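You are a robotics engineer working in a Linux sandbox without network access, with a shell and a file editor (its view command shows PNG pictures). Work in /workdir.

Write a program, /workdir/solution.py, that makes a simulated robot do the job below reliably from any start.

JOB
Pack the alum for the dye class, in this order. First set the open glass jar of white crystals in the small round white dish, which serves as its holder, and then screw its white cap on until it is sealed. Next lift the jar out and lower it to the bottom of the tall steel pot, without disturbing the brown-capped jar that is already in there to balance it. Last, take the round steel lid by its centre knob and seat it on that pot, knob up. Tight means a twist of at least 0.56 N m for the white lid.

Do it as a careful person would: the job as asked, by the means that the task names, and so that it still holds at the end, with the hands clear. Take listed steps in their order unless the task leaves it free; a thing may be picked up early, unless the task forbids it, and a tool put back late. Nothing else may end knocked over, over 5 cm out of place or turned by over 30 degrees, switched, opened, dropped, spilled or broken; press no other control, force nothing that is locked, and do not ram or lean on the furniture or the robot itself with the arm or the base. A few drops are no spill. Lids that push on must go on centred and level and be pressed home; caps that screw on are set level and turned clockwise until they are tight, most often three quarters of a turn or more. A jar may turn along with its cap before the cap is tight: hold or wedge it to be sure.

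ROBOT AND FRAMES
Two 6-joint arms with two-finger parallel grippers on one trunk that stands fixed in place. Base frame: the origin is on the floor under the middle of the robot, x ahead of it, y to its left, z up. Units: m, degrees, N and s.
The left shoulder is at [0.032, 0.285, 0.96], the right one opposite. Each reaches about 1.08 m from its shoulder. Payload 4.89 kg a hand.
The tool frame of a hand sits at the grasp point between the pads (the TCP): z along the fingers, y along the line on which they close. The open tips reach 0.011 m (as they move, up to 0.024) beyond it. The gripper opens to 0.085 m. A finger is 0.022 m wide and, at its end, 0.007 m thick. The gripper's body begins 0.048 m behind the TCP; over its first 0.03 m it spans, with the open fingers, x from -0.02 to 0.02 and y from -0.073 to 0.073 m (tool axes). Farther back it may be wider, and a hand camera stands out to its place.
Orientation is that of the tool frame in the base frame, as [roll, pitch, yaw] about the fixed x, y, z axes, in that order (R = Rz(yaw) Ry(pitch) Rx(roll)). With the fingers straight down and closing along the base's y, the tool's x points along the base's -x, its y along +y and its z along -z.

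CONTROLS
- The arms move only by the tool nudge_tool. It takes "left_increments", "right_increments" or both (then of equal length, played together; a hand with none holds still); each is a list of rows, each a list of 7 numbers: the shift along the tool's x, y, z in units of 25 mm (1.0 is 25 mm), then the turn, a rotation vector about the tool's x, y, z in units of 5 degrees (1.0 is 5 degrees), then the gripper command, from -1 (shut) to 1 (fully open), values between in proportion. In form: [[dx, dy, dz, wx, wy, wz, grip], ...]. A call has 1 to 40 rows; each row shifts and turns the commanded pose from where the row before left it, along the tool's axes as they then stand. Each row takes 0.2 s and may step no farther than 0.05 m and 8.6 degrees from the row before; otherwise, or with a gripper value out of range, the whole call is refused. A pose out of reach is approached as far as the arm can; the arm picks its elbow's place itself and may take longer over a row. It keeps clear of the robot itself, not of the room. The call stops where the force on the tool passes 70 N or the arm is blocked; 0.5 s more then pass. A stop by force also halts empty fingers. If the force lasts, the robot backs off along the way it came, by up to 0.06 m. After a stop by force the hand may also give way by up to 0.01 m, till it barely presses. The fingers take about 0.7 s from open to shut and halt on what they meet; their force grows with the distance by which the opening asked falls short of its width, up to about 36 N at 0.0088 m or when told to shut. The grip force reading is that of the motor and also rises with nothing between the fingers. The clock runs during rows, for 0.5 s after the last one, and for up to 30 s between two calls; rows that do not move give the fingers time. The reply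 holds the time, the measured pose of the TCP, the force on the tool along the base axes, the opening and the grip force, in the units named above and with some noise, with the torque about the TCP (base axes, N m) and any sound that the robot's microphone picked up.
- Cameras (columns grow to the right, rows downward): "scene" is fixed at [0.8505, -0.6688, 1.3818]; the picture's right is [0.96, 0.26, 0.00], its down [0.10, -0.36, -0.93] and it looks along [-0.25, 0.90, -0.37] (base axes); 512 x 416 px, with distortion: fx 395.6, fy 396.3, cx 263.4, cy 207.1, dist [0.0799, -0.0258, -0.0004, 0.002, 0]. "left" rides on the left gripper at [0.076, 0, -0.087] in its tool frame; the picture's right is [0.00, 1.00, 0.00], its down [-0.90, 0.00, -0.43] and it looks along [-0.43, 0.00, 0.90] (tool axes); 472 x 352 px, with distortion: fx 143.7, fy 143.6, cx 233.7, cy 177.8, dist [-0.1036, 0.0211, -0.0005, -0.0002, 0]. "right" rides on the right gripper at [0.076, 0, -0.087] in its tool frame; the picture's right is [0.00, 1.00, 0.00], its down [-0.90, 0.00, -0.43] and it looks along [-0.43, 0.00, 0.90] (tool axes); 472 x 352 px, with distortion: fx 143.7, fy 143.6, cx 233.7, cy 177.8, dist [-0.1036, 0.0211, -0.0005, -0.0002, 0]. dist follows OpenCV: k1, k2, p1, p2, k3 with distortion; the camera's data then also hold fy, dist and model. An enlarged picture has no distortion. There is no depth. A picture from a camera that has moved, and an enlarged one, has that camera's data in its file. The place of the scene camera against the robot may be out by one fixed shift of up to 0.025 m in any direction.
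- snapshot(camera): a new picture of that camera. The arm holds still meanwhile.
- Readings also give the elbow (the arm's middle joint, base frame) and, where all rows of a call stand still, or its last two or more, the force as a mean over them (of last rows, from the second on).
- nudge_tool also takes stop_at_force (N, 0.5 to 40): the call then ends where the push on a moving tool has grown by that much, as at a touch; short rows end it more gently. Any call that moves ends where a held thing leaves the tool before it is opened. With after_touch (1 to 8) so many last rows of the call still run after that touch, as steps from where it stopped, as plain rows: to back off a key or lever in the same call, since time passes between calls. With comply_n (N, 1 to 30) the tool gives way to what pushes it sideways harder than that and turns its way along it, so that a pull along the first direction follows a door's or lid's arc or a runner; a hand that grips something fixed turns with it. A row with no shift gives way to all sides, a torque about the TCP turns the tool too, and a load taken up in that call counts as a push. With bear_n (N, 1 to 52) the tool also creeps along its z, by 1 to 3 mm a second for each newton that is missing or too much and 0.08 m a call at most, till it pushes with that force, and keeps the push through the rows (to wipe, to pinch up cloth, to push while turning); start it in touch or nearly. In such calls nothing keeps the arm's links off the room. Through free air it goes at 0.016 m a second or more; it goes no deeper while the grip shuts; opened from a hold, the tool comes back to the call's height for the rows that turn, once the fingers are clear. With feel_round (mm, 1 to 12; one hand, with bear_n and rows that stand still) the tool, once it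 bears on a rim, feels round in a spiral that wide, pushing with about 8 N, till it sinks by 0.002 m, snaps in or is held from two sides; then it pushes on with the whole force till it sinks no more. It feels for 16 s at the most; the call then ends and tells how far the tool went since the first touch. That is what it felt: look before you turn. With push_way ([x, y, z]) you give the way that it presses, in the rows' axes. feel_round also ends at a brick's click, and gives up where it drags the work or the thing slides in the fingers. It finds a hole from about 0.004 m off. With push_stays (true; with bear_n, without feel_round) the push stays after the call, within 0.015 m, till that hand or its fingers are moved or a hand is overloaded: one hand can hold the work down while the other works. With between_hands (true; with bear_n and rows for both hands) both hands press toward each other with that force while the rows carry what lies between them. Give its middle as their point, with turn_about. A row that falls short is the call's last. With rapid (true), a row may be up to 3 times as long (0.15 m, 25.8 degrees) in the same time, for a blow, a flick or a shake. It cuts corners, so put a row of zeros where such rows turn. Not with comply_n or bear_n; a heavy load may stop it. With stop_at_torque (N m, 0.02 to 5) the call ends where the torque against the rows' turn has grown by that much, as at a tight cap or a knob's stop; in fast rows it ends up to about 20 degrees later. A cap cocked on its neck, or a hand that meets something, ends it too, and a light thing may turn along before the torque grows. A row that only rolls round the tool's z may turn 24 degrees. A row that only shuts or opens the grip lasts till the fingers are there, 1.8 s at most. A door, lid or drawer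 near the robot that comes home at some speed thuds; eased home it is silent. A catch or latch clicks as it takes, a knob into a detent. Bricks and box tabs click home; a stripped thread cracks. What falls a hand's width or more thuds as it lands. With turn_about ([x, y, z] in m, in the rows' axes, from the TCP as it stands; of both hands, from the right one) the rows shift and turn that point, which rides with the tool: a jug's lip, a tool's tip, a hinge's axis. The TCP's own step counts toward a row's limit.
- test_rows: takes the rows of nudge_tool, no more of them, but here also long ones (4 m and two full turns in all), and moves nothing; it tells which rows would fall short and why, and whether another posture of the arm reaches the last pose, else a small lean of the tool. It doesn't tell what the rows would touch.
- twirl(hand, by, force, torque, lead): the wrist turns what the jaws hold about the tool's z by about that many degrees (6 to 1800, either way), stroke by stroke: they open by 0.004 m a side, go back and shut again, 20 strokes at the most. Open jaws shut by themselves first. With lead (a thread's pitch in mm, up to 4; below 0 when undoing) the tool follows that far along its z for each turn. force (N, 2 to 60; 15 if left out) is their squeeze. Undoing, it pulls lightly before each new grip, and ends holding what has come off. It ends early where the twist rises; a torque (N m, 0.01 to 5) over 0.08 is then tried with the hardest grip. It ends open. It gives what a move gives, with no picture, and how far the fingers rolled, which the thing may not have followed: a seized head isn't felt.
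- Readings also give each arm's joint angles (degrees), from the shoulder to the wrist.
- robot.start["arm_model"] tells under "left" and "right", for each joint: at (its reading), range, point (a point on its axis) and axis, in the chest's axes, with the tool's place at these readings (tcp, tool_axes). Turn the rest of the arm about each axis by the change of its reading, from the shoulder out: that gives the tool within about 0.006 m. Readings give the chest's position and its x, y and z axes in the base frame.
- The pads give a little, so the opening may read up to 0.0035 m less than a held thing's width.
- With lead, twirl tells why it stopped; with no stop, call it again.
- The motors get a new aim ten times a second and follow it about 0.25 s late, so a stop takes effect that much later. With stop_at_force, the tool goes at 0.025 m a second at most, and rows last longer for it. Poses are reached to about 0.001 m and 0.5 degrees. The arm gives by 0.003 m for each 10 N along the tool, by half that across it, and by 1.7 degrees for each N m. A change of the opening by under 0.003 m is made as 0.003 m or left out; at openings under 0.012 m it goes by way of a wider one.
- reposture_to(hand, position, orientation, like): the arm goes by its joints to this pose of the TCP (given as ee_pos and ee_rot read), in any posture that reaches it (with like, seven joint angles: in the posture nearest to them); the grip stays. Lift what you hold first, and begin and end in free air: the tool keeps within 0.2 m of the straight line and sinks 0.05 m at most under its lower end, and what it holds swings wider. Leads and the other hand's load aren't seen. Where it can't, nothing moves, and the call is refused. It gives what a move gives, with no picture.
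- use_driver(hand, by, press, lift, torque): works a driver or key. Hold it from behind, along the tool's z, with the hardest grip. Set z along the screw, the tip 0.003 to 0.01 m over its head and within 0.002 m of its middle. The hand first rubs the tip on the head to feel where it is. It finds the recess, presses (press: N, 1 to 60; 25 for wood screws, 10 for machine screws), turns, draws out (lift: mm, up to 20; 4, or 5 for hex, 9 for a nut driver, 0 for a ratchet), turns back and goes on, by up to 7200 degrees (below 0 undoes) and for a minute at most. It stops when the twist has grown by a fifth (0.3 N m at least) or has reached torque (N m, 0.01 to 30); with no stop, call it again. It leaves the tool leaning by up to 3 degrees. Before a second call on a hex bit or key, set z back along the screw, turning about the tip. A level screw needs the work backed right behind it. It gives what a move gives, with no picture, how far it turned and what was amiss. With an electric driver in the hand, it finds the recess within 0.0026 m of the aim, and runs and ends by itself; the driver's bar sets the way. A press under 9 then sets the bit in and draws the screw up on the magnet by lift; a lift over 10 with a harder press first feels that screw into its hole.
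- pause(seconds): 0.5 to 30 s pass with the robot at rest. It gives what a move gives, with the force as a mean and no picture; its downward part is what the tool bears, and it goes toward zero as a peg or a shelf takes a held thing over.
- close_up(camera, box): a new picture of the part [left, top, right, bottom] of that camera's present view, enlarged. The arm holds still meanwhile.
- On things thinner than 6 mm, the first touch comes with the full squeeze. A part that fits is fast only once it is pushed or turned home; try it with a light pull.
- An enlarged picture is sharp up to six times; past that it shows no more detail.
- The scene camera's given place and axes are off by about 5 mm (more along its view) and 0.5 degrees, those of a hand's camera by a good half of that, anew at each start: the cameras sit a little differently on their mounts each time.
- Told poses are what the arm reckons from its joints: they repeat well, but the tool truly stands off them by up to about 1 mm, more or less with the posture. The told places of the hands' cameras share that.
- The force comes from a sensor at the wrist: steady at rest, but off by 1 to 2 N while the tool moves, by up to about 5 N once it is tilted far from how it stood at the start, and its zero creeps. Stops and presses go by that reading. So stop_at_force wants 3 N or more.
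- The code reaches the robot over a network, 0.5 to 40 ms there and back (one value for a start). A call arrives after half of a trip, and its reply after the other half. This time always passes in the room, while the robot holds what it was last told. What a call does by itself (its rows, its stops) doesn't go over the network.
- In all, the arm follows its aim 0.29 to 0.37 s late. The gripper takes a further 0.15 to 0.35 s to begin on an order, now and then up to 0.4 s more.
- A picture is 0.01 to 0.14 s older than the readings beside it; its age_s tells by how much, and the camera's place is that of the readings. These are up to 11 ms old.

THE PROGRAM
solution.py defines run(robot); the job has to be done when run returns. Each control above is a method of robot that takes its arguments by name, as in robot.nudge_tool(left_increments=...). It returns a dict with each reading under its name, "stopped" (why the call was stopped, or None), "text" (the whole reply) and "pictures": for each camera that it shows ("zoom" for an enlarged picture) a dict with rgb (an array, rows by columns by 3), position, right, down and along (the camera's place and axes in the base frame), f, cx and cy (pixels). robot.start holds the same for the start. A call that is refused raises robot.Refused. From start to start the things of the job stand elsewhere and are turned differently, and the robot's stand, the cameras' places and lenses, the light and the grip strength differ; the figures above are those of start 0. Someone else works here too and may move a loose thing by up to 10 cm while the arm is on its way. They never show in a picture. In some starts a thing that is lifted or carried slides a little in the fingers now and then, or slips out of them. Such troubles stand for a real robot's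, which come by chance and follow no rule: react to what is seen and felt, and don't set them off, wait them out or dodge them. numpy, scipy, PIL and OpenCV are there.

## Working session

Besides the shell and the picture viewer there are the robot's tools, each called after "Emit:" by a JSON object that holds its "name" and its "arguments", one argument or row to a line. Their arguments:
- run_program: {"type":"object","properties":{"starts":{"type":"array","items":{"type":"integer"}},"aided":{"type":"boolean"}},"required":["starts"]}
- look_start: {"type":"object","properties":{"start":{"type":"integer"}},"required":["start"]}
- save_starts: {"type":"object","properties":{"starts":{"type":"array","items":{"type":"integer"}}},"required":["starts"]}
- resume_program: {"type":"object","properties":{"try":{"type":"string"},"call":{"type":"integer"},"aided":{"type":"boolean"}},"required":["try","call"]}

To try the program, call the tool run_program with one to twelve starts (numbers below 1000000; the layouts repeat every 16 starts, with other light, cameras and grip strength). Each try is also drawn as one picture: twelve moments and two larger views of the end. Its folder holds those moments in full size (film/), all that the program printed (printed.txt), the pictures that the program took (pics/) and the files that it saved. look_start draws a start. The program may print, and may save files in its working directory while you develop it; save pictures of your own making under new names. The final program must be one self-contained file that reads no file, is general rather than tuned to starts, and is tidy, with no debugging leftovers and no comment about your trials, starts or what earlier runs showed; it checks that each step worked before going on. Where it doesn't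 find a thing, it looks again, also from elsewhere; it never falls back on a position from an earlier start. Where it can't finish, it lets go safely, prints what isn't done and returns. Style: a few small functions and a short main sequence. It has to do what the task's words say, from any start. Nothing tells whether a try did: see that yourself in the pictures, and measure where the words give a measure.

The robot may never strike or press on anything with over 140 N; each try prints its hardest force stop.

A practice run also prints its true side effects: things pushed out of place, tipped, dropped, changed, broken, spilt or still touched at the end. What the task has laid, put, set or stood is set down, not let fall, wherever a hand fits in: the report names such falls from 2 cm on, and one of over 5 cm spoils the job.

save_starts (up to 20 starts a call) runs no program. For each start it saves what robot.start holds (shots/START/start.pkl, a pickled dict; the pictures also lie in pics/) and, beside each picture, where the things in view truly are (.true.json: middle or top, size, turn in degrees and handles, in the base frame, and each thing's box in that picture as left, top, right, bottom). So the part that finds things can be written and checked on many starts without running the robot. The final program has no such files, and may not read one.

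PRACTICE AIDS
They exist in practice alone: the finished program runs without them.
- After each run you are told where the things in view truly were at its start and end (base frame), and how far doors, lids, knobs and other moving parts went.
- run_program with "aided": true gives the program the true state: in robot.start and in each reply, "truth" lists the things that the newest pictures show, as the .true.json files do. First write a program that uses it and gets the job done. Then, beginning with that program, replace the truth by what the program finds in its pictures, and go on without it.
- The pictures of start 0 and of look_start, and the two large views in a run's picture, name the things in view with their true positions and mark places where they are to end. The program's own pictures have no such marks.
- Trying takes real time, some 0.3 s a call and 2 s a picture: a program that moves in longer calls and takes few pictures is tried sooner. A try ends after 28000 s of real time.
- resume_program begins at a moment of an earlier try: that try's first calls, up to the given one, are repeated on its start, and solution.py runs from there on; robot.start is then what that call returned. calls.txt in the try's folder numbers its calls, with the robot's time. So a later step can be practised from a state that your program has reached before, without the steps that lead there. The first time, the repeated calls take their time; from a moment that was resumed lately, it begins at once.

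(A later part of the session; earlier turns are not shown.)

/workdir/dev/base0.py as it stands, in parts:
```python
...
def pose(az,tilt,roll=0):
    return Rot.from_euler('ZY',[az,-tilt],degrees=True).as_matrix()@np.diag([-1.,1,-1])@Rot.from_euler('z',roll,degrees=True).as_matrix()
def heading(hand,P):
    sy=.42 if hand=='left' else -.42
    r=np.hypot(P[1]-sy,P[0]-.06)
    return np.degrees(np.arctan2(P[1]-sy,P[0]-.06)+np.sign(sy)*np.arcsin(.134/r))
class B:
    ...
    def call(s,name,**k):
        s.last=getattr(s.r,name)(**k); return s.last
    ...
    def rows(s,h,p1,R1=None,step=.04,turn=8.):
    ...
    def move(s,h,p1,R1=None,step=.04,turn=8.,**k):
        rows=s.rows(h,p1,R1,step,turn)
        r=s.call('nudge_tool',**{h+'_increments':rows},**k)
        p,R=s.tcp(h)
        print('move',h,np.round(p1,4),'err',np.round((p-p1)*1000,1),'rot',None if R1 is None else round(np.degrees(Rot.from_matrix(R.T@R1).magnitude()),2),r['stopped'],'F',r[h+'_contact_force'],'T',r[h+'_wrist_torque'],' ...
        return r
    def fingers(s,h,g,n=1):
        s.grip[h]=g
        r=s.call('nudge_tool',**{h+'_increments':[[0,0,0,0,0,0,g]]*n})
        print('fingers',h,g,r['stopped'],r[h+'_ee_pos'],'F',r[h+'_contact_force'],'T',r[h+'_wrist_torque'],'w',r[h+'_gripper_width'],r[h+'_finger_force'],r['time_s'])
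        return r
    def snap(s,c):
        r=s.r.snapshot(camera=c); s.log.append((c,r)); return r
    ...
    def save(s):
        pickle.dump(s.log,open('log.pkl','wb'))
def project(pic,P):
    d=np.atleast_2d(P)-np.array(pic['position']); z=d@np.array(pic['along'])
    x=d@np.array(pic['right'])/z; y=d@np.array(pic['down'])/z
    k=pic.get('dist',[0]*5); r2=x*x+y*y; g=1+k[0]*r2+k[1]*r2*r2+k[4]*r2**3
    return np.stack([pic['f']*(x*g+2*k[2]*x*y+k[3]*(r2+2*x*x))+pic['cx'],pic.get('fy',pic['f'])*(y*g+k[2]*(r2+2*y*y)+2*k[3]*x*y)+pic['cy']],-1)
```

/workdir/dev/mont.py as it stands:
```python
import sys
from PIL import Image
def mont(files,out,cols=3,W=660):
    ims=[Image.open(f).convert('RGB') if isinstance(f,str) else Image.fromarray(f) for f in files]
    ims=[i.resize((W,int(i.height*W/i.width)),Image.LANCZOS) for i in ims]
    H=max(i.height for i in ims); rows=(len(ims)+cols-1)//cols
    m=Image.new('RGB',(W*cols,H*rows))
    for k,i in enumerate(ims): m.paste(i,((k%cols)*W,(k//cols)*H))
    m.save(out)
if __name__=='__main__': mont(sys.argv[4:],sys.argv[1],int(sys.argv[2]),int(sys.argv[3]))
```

View /workdir/pics/a.png

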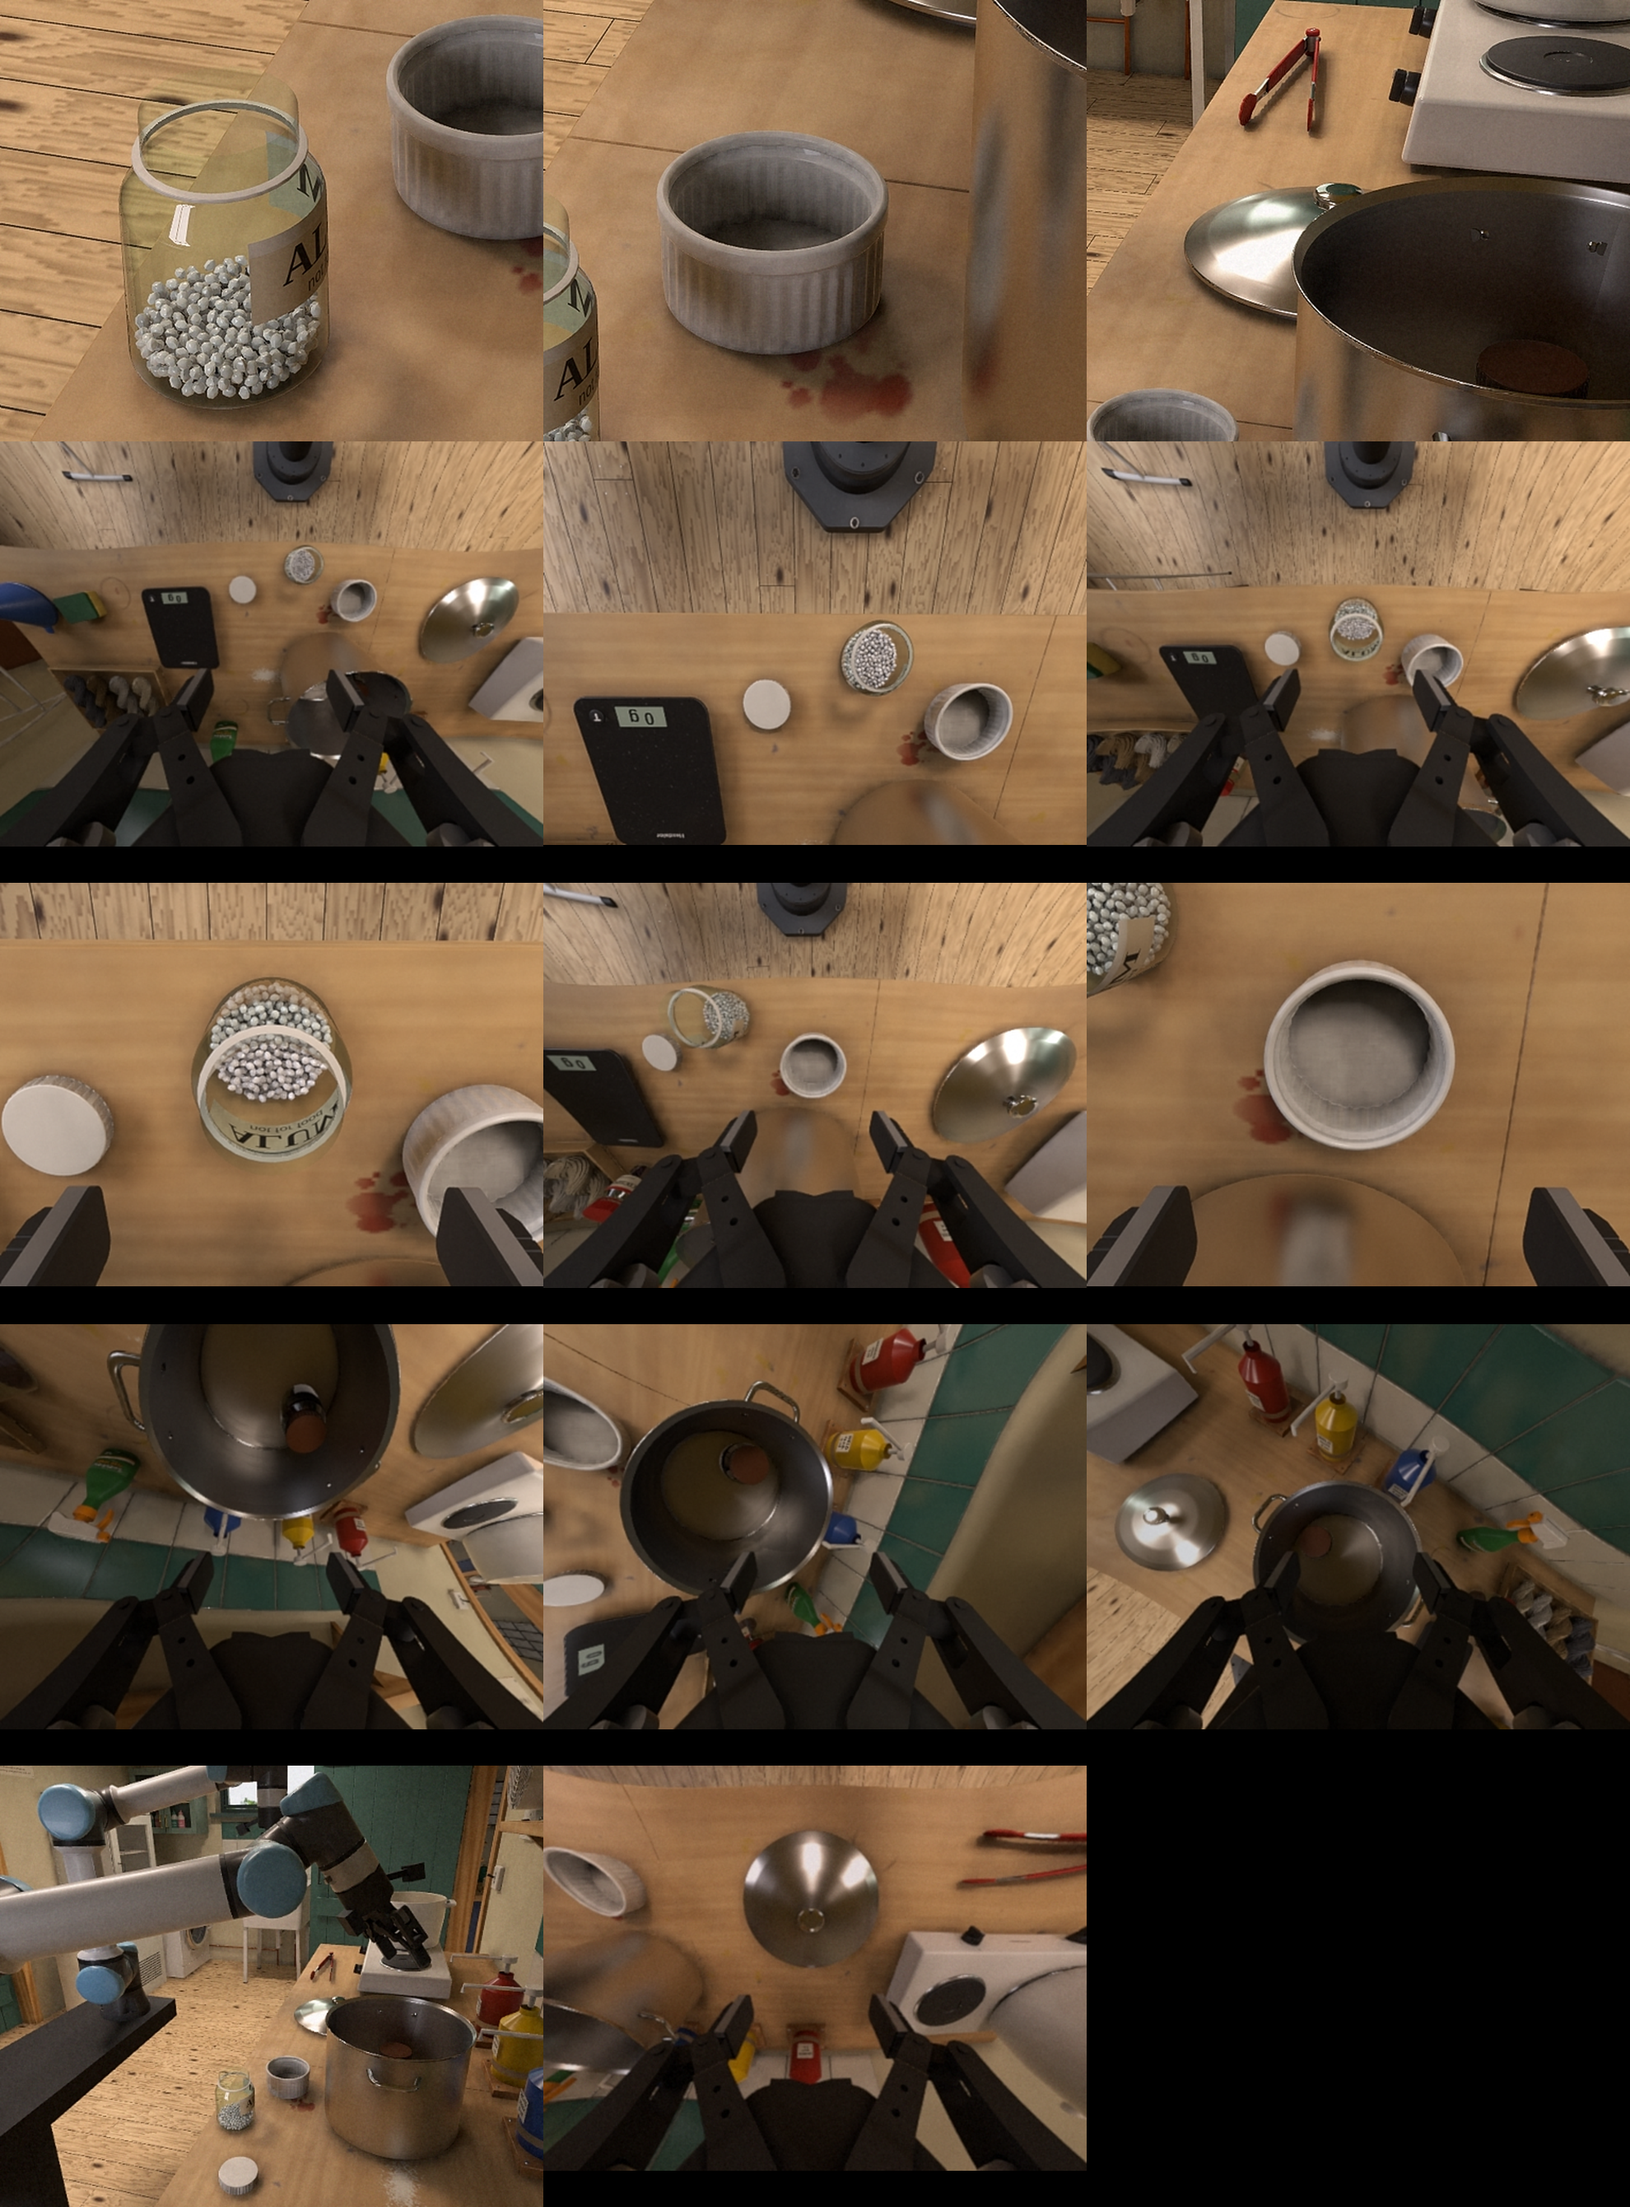

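```bash
cd /workdir; cat > dev/v.py <<'E'
import sys,pickle,numpy as np,cv2
sys.path.insert(0,'/workdir/dev')
from base0 import project
from mont import mont
def ortho(pic,c,z,half,res):
    g=np.arange(-half,half,res)+res/2
    X,Y=np.meshgrid(c[0]+g,c[1]+g,indexing='ij')
    uv=project(pic,np.stack([X.ravel(),Y.ravel(),np.full(X.size,z)],1)).reshape(*X.shape,2).astype(np.float32)
    return cv2.remap(pic['rgb'],uv[...,0],uv[...,1],cv2.INTER_CUBIC)
def side(pic,c,z0,z1,half,res):
    d=np.array(c[:2])-pic['position'][:2]; d/=np.linalg.norm(d); n=np.array([d[1],-d[0]])
    Z,S=np.meshgrid(np.arange(z1,z0,-res),np.arange(-half,half,res),indexing='ij')
    P=np.stack([c[0]+S*n[0],c[1]+S*n[1],Z],-1)
    uv=project(pic,P.reshape(-1,3)).reshape(*Z.shape,2).astype(np.float32)
    return cv2.remap(pic['rgb'],uv[...,0],uv[...,1],cv2.INTER_CUBIC)
def load(run):
    return [list(r['pictures'].values())[0] for c,r in pickle.load(open(f'/workdir/runs/{run}/log.pkl','rb'))]
E
cat dev/base0.py > solution.py; cat >> solution.py <<'E'
def run(robot):
    b=B(robot)
    T={t['name']:np.array(t.get('centre',t.get('top'))) for t in robot.start['truth']}
    jar,dish,pot,lid=[T[k] for k in ('alum jar','weighing dish','mordant pot','stock pot lid')]
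    def zoom(h,P,half):
        u,v=project(b.snap(h)['pictures'][h],P)[0]; b.zoom(h,[max(0,u-half),max(0,v-half*.75),min(471,u+half),min(351,v+half*.75)])
    # side views: camera level with the things
    def look_side(h,P,az,dist,z):
        R=pose(az,64.5); cam=np.array([P[0]-dist*np.cos(np.radians(az)),P[1]-dist*np.sin(np.radians(az)),z])
        p=cam-R@np.array([.076,0,-.087])
        b.move(h,p+[0,0,.15],R); b.move(h,p,R,stop_at_force=10)
    look_side('left',lid,0,.25,.915); zoom('left',lid,80); zoom('left',lid+[0,0,.02],32)
    b.move('left',[.55,.45,1.2],pose(0,30))
    look_side('right',jar,15,.2,.93); zoom('right',jar,50); zoom('right',dish+[0,0,.02],35); zoom('right',np.array([.67,-.19,.867]),32);zoom('right',pot,90)
    b.snap('scene')
    b.save()
E
```

```text
(no output)
```

Emit:
{"name": "run_program", "arguments": {
  "starts": [0],
  "aided": true
}}

```text
start 0: the program ran to its end; ended at 21 s after 18 calls; force stops 0; side effects: none; picture: runs/003_start0/film.png
truly, at the start (base frame, m): alum jar middle [0.619, -0.065, 0.909], turned 104.0 degrees; weighing dish top [0.687, 0.059, 0.868], turned 27.0 degrees; mordant pot middle [0.887, 0.02, 0.956], turned -91.0 degrees; stock pot lid middle [0.746, 0.407, 0.89], turned -71.0 degrees
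truly, at the end (base frame, m): alum jar middle [0.619, -0.065, 0.909], turned 104.0 degrees; weighing dish top [0.687, 0.059, 0.868], turned 27.0 degrees; mordant pot middle [0.887, 0.02, 0.956], turned -91.0 degrees; stock pot lid middle [0.746, 0.407, 0.89], turned -71.0 degrees; white lid middle [0.67, -0.19, 0.867], turned -90.0 degrees; weighing dish middle [0.687, 0.059, 0.883], turned 27.0 degrees; kitchen scale tare button middle [0.684, -0.405, 0.879], slid to -0.0 (shut 0.0, open 0.002); kitchen scale middle [0.77, -0.35, 0.869], turned -90.0 degrees; brown lid middle [0.892, 0.079, 0.959], turned -91.0 degrees; dye bench second drawer middle [0.793, 0.15, 0.73], slid to 0.0 (shut 0.0, open 0.34)
truly, parts that move: right hot plate heat dial turns from 210 (shut) to 0 (open) degrees: 210 at the start, 210 to 210 on the way, 210 at the end; dye bench second drawer slides from 0 (shut) to 340 (open) mm: 0 at the start, 0 to 0 on the way, 0 at the end; kitchen scale tare button slides from 0 (shut) to 2 (open) mm: -0 at the start, -0 to -0 on the way, -0 at the end
move left [0.6072 0.407  1.0961] err [0.1 0.2 0.3] rot 0.25 None F [-0.7, 0.5, 1.4] T [-0.06, 0.2, -0.06] w 0.0851 q [-21.8, -3.8, 0.0, 137.6, 196.4, 70.4, -10.0] [] 2.5
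move left [0.6072 0.407  0.9461] err [ 0.3 -0.2  0.3] rot 0.18 None F [-0.6, 0.8, 1.3] T [-0.08, 0.18, -0.11] w 0.0851 q [-21.7, 24.7, 0.0, 143.9, 231.4, 70.5, -9.9] [] 9.2
move left [0.55 0.45 1.2 ] err [-1.5  1.  -0.8] rot 0.61 None F [-0.6, 0.6, 0.1] T [-0.06, -0.03, -0.05] w 0.0851 q [-26.4, -19.0, 0.0, 109.0, 117.6, 76.8, -22.9] [] 11.4
move right [ 0.5333 -0.088   1.1111] err [-0.4  0.1  0.4] rot 0.09 None F [2.7, 2.1, 1.8] T [-0.22, 0.27, -0.06] w 0.0851 q [25.8, 2.4, 0.0, 129.0, 195.5, 99.7, 4.6] [] 13.9
move right [ 0.5333 -0.088   0.9611] err [-0.1 -0.2 -0.4] rot 0.15 None F [2.6, 1.6, 1.4] T [-0.18, 0.25, 0.0] w 0.0851 q [25.7, 25.3, 0.0, 135.3, 224.8, 99.6, 4.6] [] 20.6
```

```bash
cd /workdir/dev; cat > m1.py <<'E'
from v import *
L=load('003_start0'); print(len(L))
def grid(im,z1,half,res):
    im=im.copy()
    for k in range(0,im.shape[0]):
        pass
    z=np.floor(z1*100)/100
    while (z1-z)/res<im.shape[0]:
        y=int(round((z1-z)/res)); cv2.line(im,(0,y),(25,y),(255,255,0),1); cv2.putText(im,'%.2f'%z,(27,y+4),0,.45,(255,255,0)); 
        for x in range(-20,21):
            cv2.circle(im,(int(round((half+x*.01)/res)),y),1,(0,255,0),-1)
        z-=.01
    return im
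a=grid(side(L[1],[.746,.407],.84,.93,.14,.0003),.93,.14,.0003)
b=grid(side(L[3],[.746,.407],.88,.93,.04,.0001),.93,.04,.0001)
c=grid(side(L[5],[.619,-.065],.85,.97,.07,.00015),.97,.07,.00015)
d=grid(side(L[7],[.687,.059],.85,.93,.06,.00015),.93,.06,.00015)
e=grid(side(L[9],[.67,-.19],.84,.9,.05,.00015),.9,.05,.00015)
mont([a,b,c,d,e,L[12]['rgb']],'../pics/a.png',2,930)
E
python3 m1.py
```

```text
13
```

View /workdir/pics/a.png

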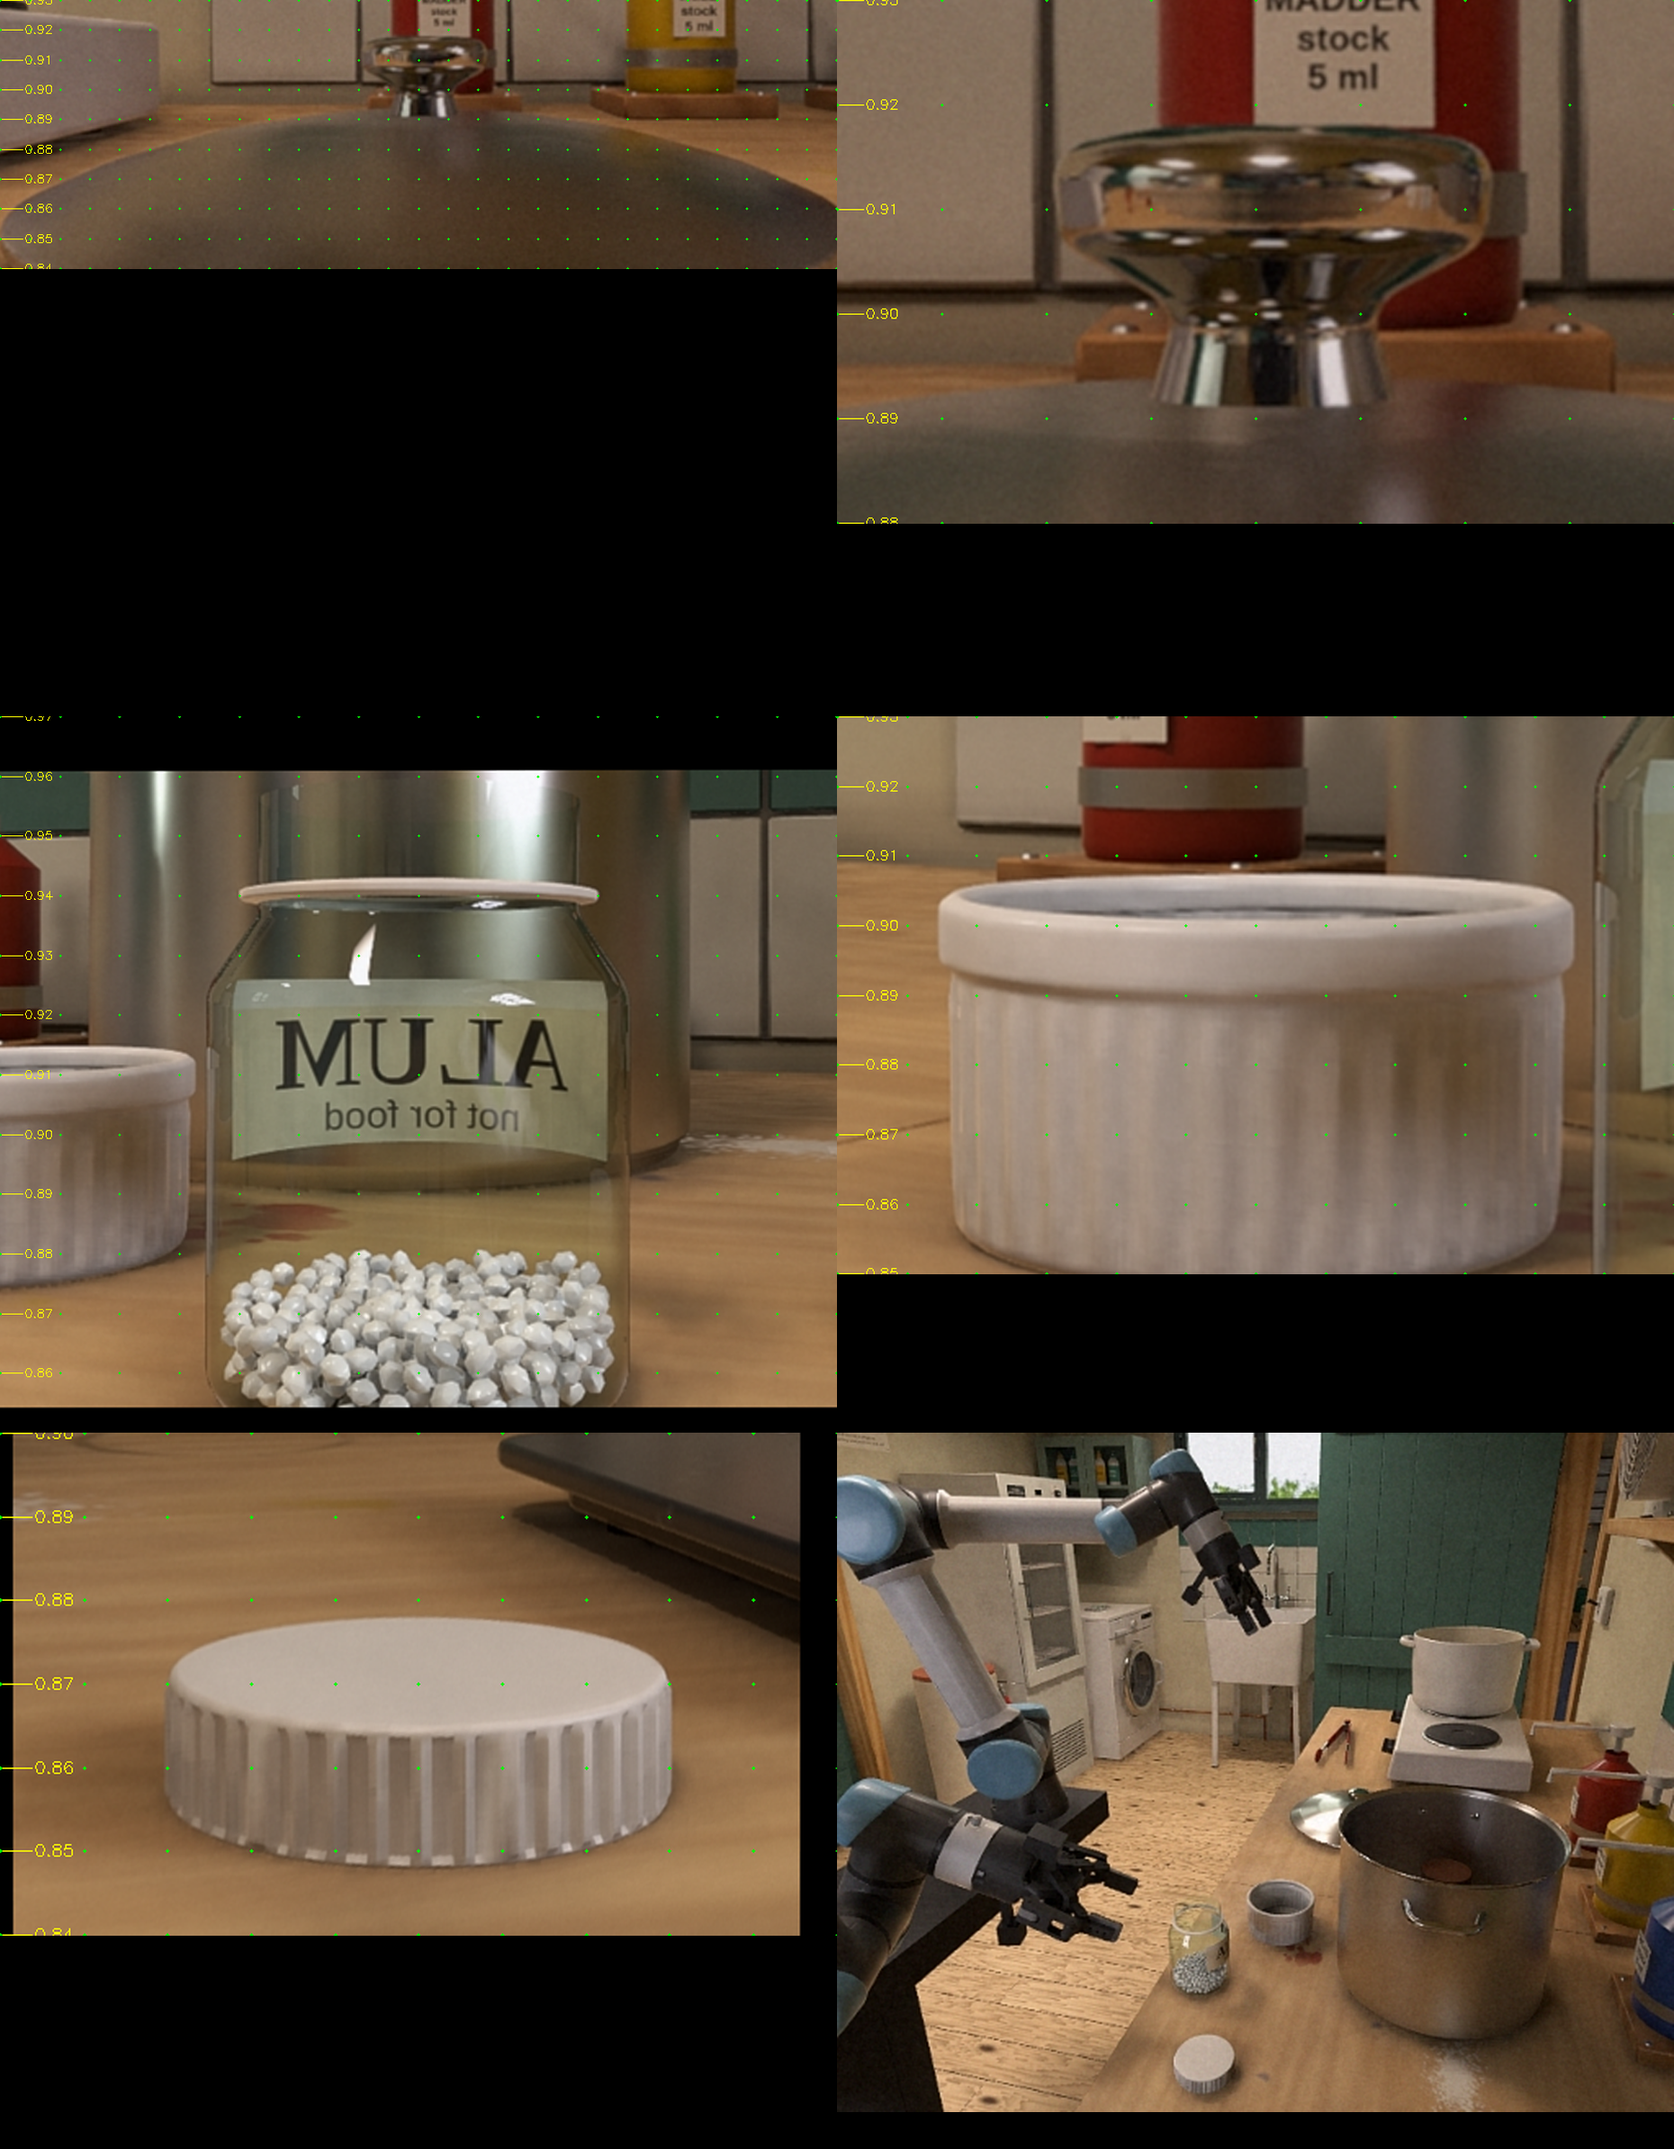

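```bash
cd /workdir; cat dev/base0.py > solution.py; cat >> solution.py <<'E'
def run(robot):
    b=B(robot)
    b.move('right',[.45,-.15,1.15],pose(0,0))
    R=pose(-90,64.5); cam=np.array([.45,.2,1.23])
    b.move('left',cam-R@np.array([.076,0,-.087]),R)
    def shot():
        b.snap('left'); b.zoom('left',[150,110,320,240]); b.log.append(('pose',{'pictures':{'p':b.last}}))
    shot()
    b.fingers('right',.42); b.fingers('right',.42,3)
    shot()
    b.move('right',[.45,-.15,1.15],pose(90,0)); shot()
    b.move('right',[.45,-.15,1.15],pose(-90,0)); shot()
    for i in range(3): b.fingers('right',.42,2); print(b.last['right_ee_rot'])
    for i in range(4): b.move('right',[.45,-.15,1.15],pose(-90,0))
    for i in range(3):
        r=b.call('nudge_tool',right_increments=[[.02,0,0,0,0,0,.42]]); print(r['right_ee_pos'])
    print(robot.test_rows(right_increments=b.rows('right',[.95,0,1.17],pose(0,0),1,200)))
    b.save()
E
```

```text
(no output)
```

Emit:
{"name": "run_program", "arguments": {
  "starts": [3],
  "aided": true
}}

```text
start 3: the program ran to its end; ended at 25 s after 25 calls; force stops 0; side effects: none; picture: runs/004_start3/film.png
truly, at the start (base frame, m): alum jar middle [0.703, -0.141, 0.909], turned 146.0 degrees; weighing dish top [0.618, 0.013, 0.868], turned 146.0 degrees; mordant pot middle [0.887, -0.03, 0.956], turned -91.0 degrees; stock pot lid middle [0.722, 0.36, 0.89], turned 133.0 degrees
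truly, at the end (base frame, m): alum jar middle [0.703, -0.141, 0.909], turned 146.0 degrees; weighing dish top [0.618, 0.013, 0.868], turned 146.0 degrees; mordant pot middle [0.887, -0.03, 0.956], turned -91.0 degrees; stock pot lid middle [0.722, 0.36, 0.89], turned 133.0 degrees; weighing dish middle [0.618, 0.013, 0.883], turned 146.0 degrees; white lid middle [0.67, -0.24, 0.867], turned -90.0 degrees
 [18.4, -4.9, 0.0, 93.6, 88.6, 90.1, 108.1] [] 16.0
fingers right 0.42 None [0.4498, -0.1497, 1.1502] F [-0.4, -0.3, -0.3] T [0.07, -0.06, -0.01] w 0.0603 0.1 17.1
[-179.9, 0.1, 90.4]
fingers right 0.42 None [0.4498, -0.1497, 1.1502] F [-0.4, -0.2, -0.3] T [0.05, -0.07, -0.01] w 0.0603 0.1 18.1
[-179.9, 0.1, 90.4]
fingers right 0.42 None [0.4498, -0.1497, 1.1501] F [-0.4, -0.2, -0.4] T [0.04, -0.05, -0.01] w 0.0603 0.1 19.2
[-179.9, 0.1, 90.4]
move right [ 0.45 -0.15  1.15] err [-0.3  0.2  0.2] rot 0.42 None F [-0.6, -0.1, -0.2] T [0.01, -0.09, -0.01] w 0.0603 q [18.3, -5.2, 0.0, 94.0, 89.2, 90.0, 108.5] [] 20.0
move right [ 0.45 -0.15  1.15] err [ 0.4 -0.7 -1. ] rot 0.17 None F [-0.2, 0.0, -0.1] T [0.02, -0.06, 0.0] w 0.0603 q [18.2, -4.9, 0.0, 93.8, 88.8, 90.1, 108.4] [] 20.9
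move right [ 0.45 -0.15  1.15] err [-0.2  0.2 -0.1] rot 0.17 None F [0.0, -0.3, -0.2] T [0.05, 0.0, 0.0] w 0.0603 q [18.4, -4.9, 0.0, 93.6, 88.6, 90.1, 108.5] [] 21.7
move right [ 0.45 -0.15  1.15] err [-0.1  0.2 -0.1] rot 0.17 None F [0.1, -0.1, -0.2] T [0.03, 0.01, -0.01] w 0.0603 q [18.4, -4.9, 0.0, 93.6, 88.6, 90.1, 108.5] [] 22.6
[0.4506, -0.1493, 1.1502]
[0.4502, -0.1485, 1.1502]
[0.4502, -0.1485, 1.1502]
{'stopped': None, 'text': 'right hand would fall short: row 1 (row 1: joint 3 at its end (1 is at the shoulder); short by 0.189 m and 33.0 degrees; no clear posture reaches the last pose from here)', 'right hand would fall short': 'row 1 (row 1: joint 3 at its end (1 is at the shoulder); short by 0.189 m and 33.0 degrees; no clear posture reaches the last pose from here)', 'truth': [{'name': 'alum jar', 'centre': [0.703, -0.141, 0.909], 'size': [0.07, 0.07, 0.098], 'yaw': 146.0, 'tilt': 0, 'foot_top_z': [0.86, 0.958]}, {'name': 'weighing dish', 'top': [0.618, 0.013, 0.868], 'size': [0.058, 0.058], 'yaw': 146.0}, {'name': 'mordant pot', 'centre': [0.887, -0.03, 0.956], 'size': [0.308, 0.243, 0.191], 'yaw': -91.0, 'tilt': 0, 'foot_top_z': [0.86, 1.051], 'handles': [[0.885, -0.18, 1.021], [0.89, 0.12, 1.021]]}, {'name': 'stock pot lid', 'centre': [0.722, 0.36, 0.89], 'size': [0.245, 0.245, 0.06], 'yaw': 133.0, 'tilt': 0, 'foot_top_z': [0.86, 0.92], 'handles': [[0.722, 0.36, 0.914]]}, {'name': 'weighing dish', 'centre': [0.618, 0.013, 0.883], 'size': [0.09, 0.088, 0.046], 'yaw': 146.0, 'tilt': 0, 'foot_top_z': [0.86, 0.906]}, {'name': 'white lid', 'centre': [0.67, -0.24, 0.867], 'size': [0.06, 0.059, 0.015], 'yaw': -90.0, 'tilt': 0, 'foot_top_z': [0.86, 0.875]}], 'pictures': {}}
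```

```bash
cd /workdir/dev; cat ../runs/004_start3/printed.txt | cut -c1-200 | head -8; cat > m2.py <<'E'
from v import *
L=load('004_start3')
out=[]
for k in range(4):
    pic=L[k*3+1]; st=L[k*3+2]; p=np.array(st['right_ee_pos']); res=.0003; half=.13
    im=side(pic,p,p[2]-.04,p[2]+.22,half,res); im=(255*(im/255.)**.6).astype(np.uint8)
    for z in range(-4,23):
        y=int(round((.22-z*.01)/res)); cv2.putText(im,'%d'%z,(2,y+4),0,.45,(255,255,0))
        for x in range(-13,14): cv2.circle(im,(int(round((half+x*.01)/res)),y),2 if x%5==0 else 1,(0,255,0) if x%5 else (255,0,0),-1)
    out.append(im)
mont(out,'../pics/a.png',2,866)
E
python3 m2.py
```

```text
move right [ 0.45 -0.15  1.15] err [-0.3  0.  -0.2] rot 0.14 None F [-0.2, -0.4, 0.0] T [0.08, -0.04, 0.0] w 0.0853 q [18.3, -4.9, 0.0, 93.7, 88.6, 90.1, 18.4] [] 1.5
move left [0.45   0.0888 1.2611] err [-0.3  0.1  0.2] rot 0.28 None F [-1.3, -2.2, 2.4] T [0.42, -0.03, 0.12] w 0.0853 q [-3.2, -14.8, 0.0, 103.9, 82.3, 25.6, -97.8] [] 4.9
fingers right 0.42 None [0.4498, -0.15, 1.1498] F [-0.3, -0.7, 0.2] T [0.11, -0.06, -0.02] w 0.0603 0.1 6.4
fingers right 0.42 None [0.4498, -0.15, 1.1498] F [-0.2, -0.4, 0.2] T [0.07, -0.03, -0.02] w 0.0603 0.1 7.7
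move right [ 0.45 -0.15  1.15] err [-0.3  0.2 -0.1] rot 0.22 None F [-0.4, -0.1, -0.4] T [0.01, -0.09, -0.01] w 0.0603 q [18.3, -4.9, 0.0, 93.7, 88.6, 89.9, -71.7] [] 10.7
move right [ 0.45 -0.15  1.15] err [-0.2  0.3  0.1] rot 0.24 None F [-0.5, -0.5, -0.6] T [0.09, -0.07, -0.01] w 0.0603 q [18.4, -4.9, 0.0, 93.6, 88.6, 90.1, 108.1] [] 16.0
fingers right 0.42 None [0.4498, -0.1497, 1.1502] F [-0.4, -0.3, -0.3] T [0.07, -0.06, -0.01] w 0.0603 0.1 17.1
[-179.9, 0.1, 90.4]
```

View /workdir/pics/a.png

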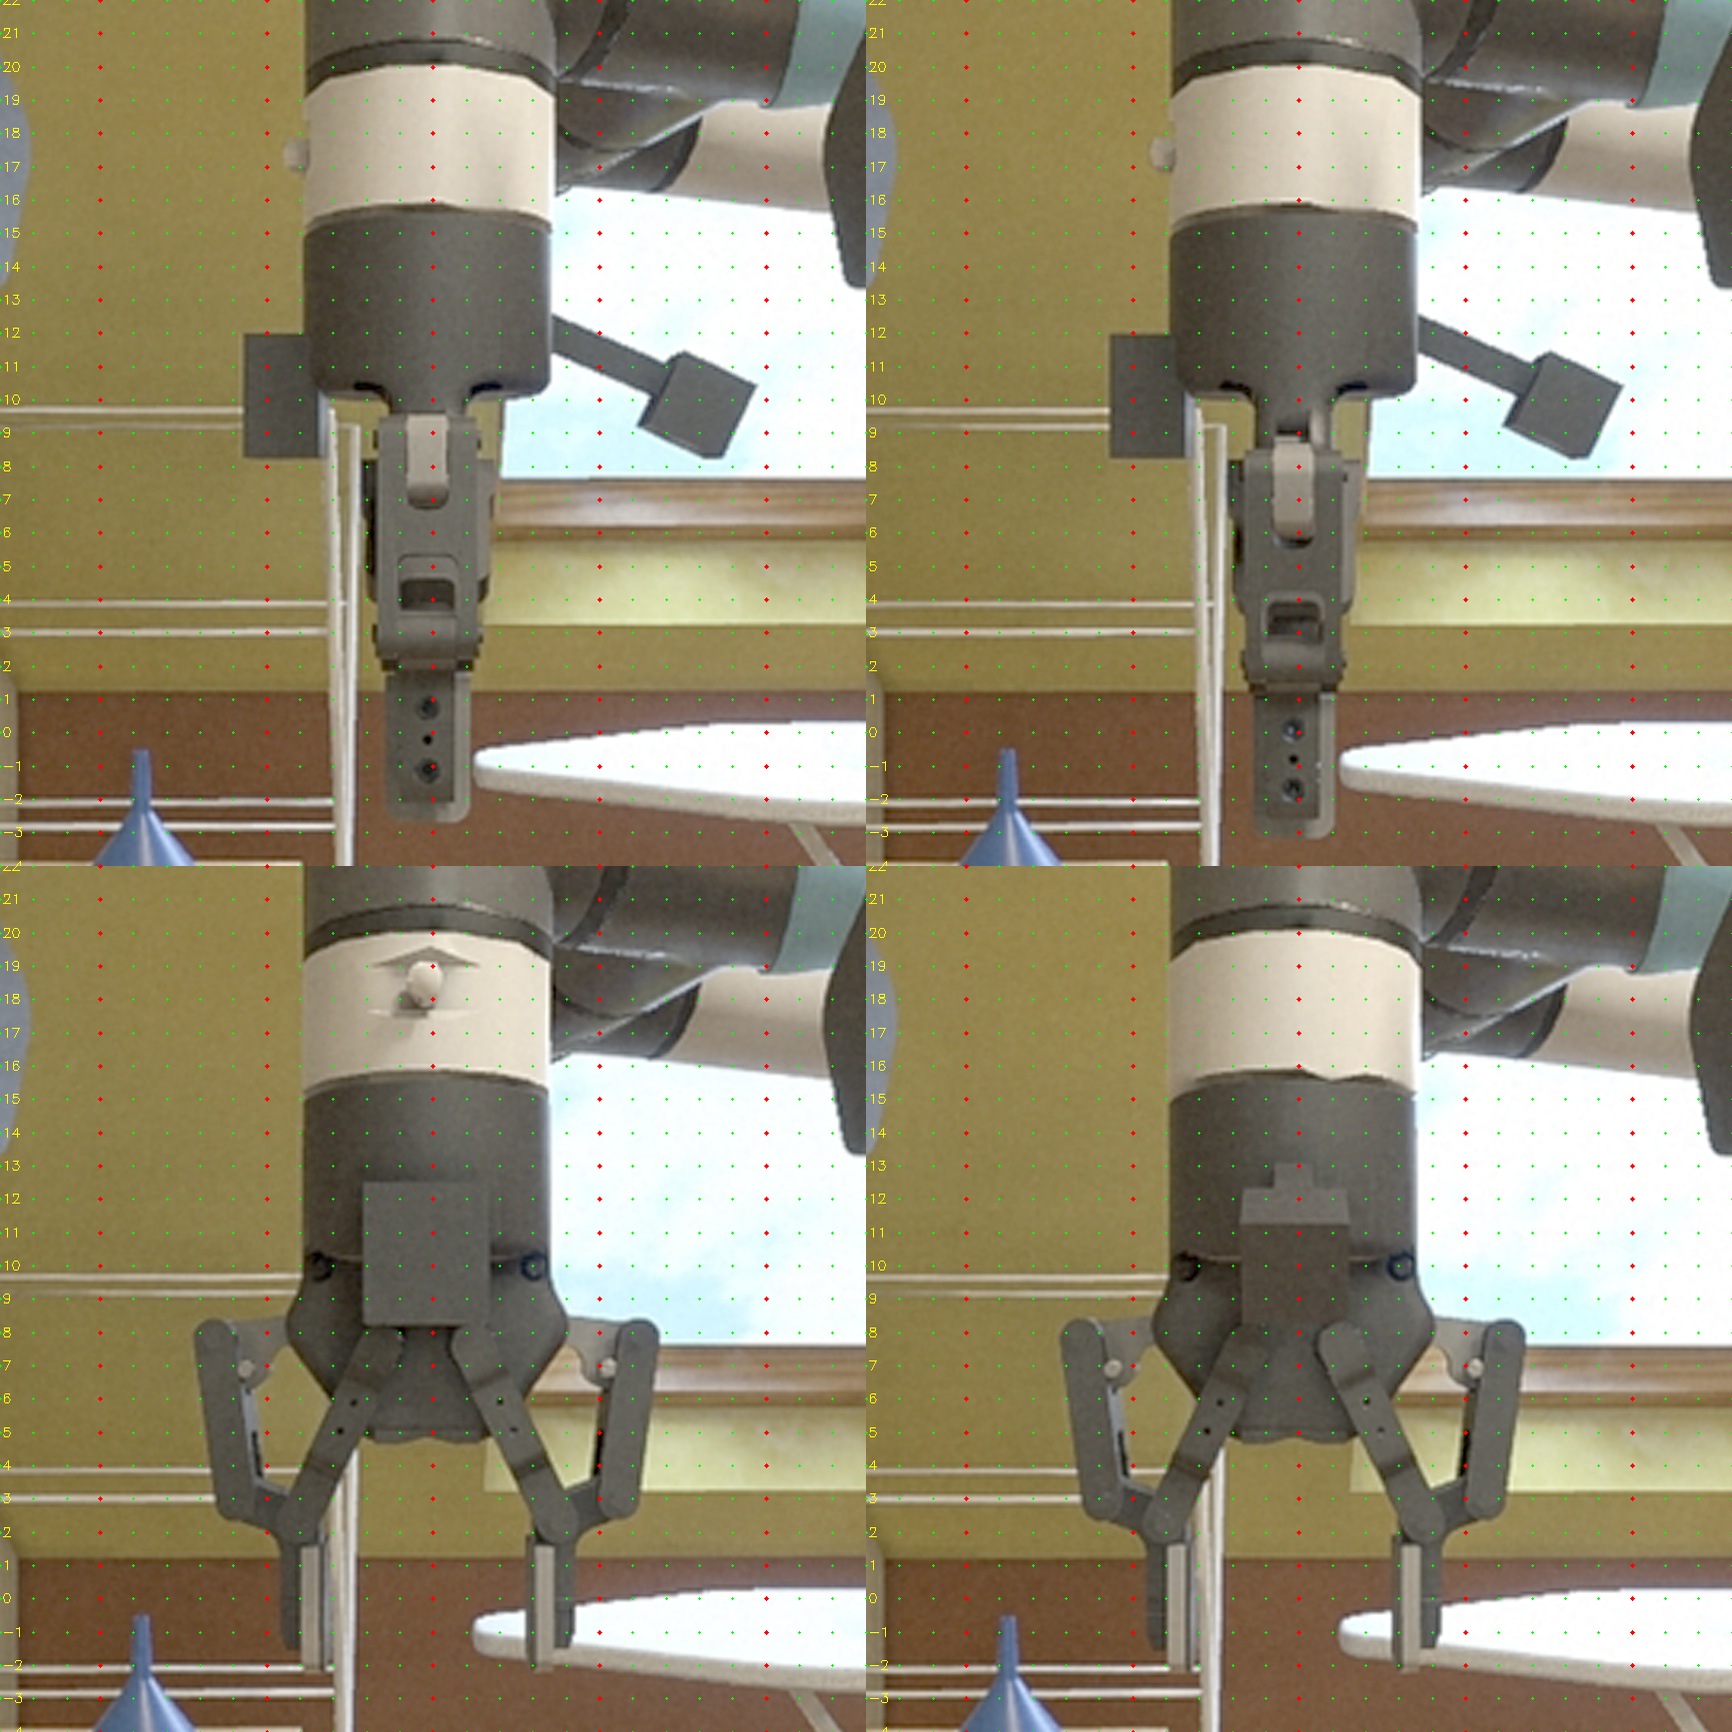

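```bash
cd /workdir
cat dev/base0.py > solution.py; cat >> solution.py <<'E'
def run(robot):
    b=B(robot)
    b.move('right',[.66,-.13,1.17],pose(0,0))
    T={t['name']:np.array(t.get('centre',t.get('top')))[:2] for t in b.snap('right')['truth']}
    jar,dish,pot,lid,cap=[T[k] for k in ('alum jar','weighing dish','mordant pot','stock pot lid','white lid')]
    D=pose(0,0)
    b.move('right',[*jar,1.0],D); b.move('right',[*jar,.923],D,step=.015)
    b.fingers('right',-1); b.move('right',[*jar,.99],D,step=.015); b.snap('right')
    b.move('right',[*dish,.99],D,step=.015); b.move('right',[*dish,.94],D,step=.01); b.snap('right')
    b.move('right',[*dish,.925],D,step=.002,stop_at_force=5)
    b.fingers('right',1); b.move('right',[*dish,1.04],D,step=.02); b.snap('right')
    b.move('right',[*cap,1.04],D); b.move('right',[*cap,.95],D); b.move('right',[*cap,.882],D,step=.01)
    b.fingers('right',-1); b.snap('right'); b.move('right',[*cap,1.02],D,step=.02); b.snap('right')
    az=heading('left',dish)
    D=pose(az,0)
    b.move('right',[*dish,1.02],D); b.snap('right')
    R=pose(az,67); c=np.array([*dish,.9235])-.008*R[:,2]; back=np.array([R[0,2],R[1,2],0])
    b.move('left',c-.1*back+[0,0,.1],R); b.move('left',c-.1*back,R); b.snap('left')
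    def look():
        b.zoom('left',[180,170,288,290])
    b.move('right',[*dish,.995],D,step=.01); look()
    b.move('right',[*dish,.965],D,step=.001,stop_at_force=4); look()
    print(b.call('nudge_tool',right_increments=[[0,0,0,0,0,0,-1]]*5,bear_n=8)['text']); look()
    b.move('left',c,R,step=.015,stop_at_force=10); b.fingers('left',-1); print(b.last['right_contact_force']); b.snap('left'); b.snap('right'); b.snap('scene')
    b.save()
E
```

```text
(no output)
```

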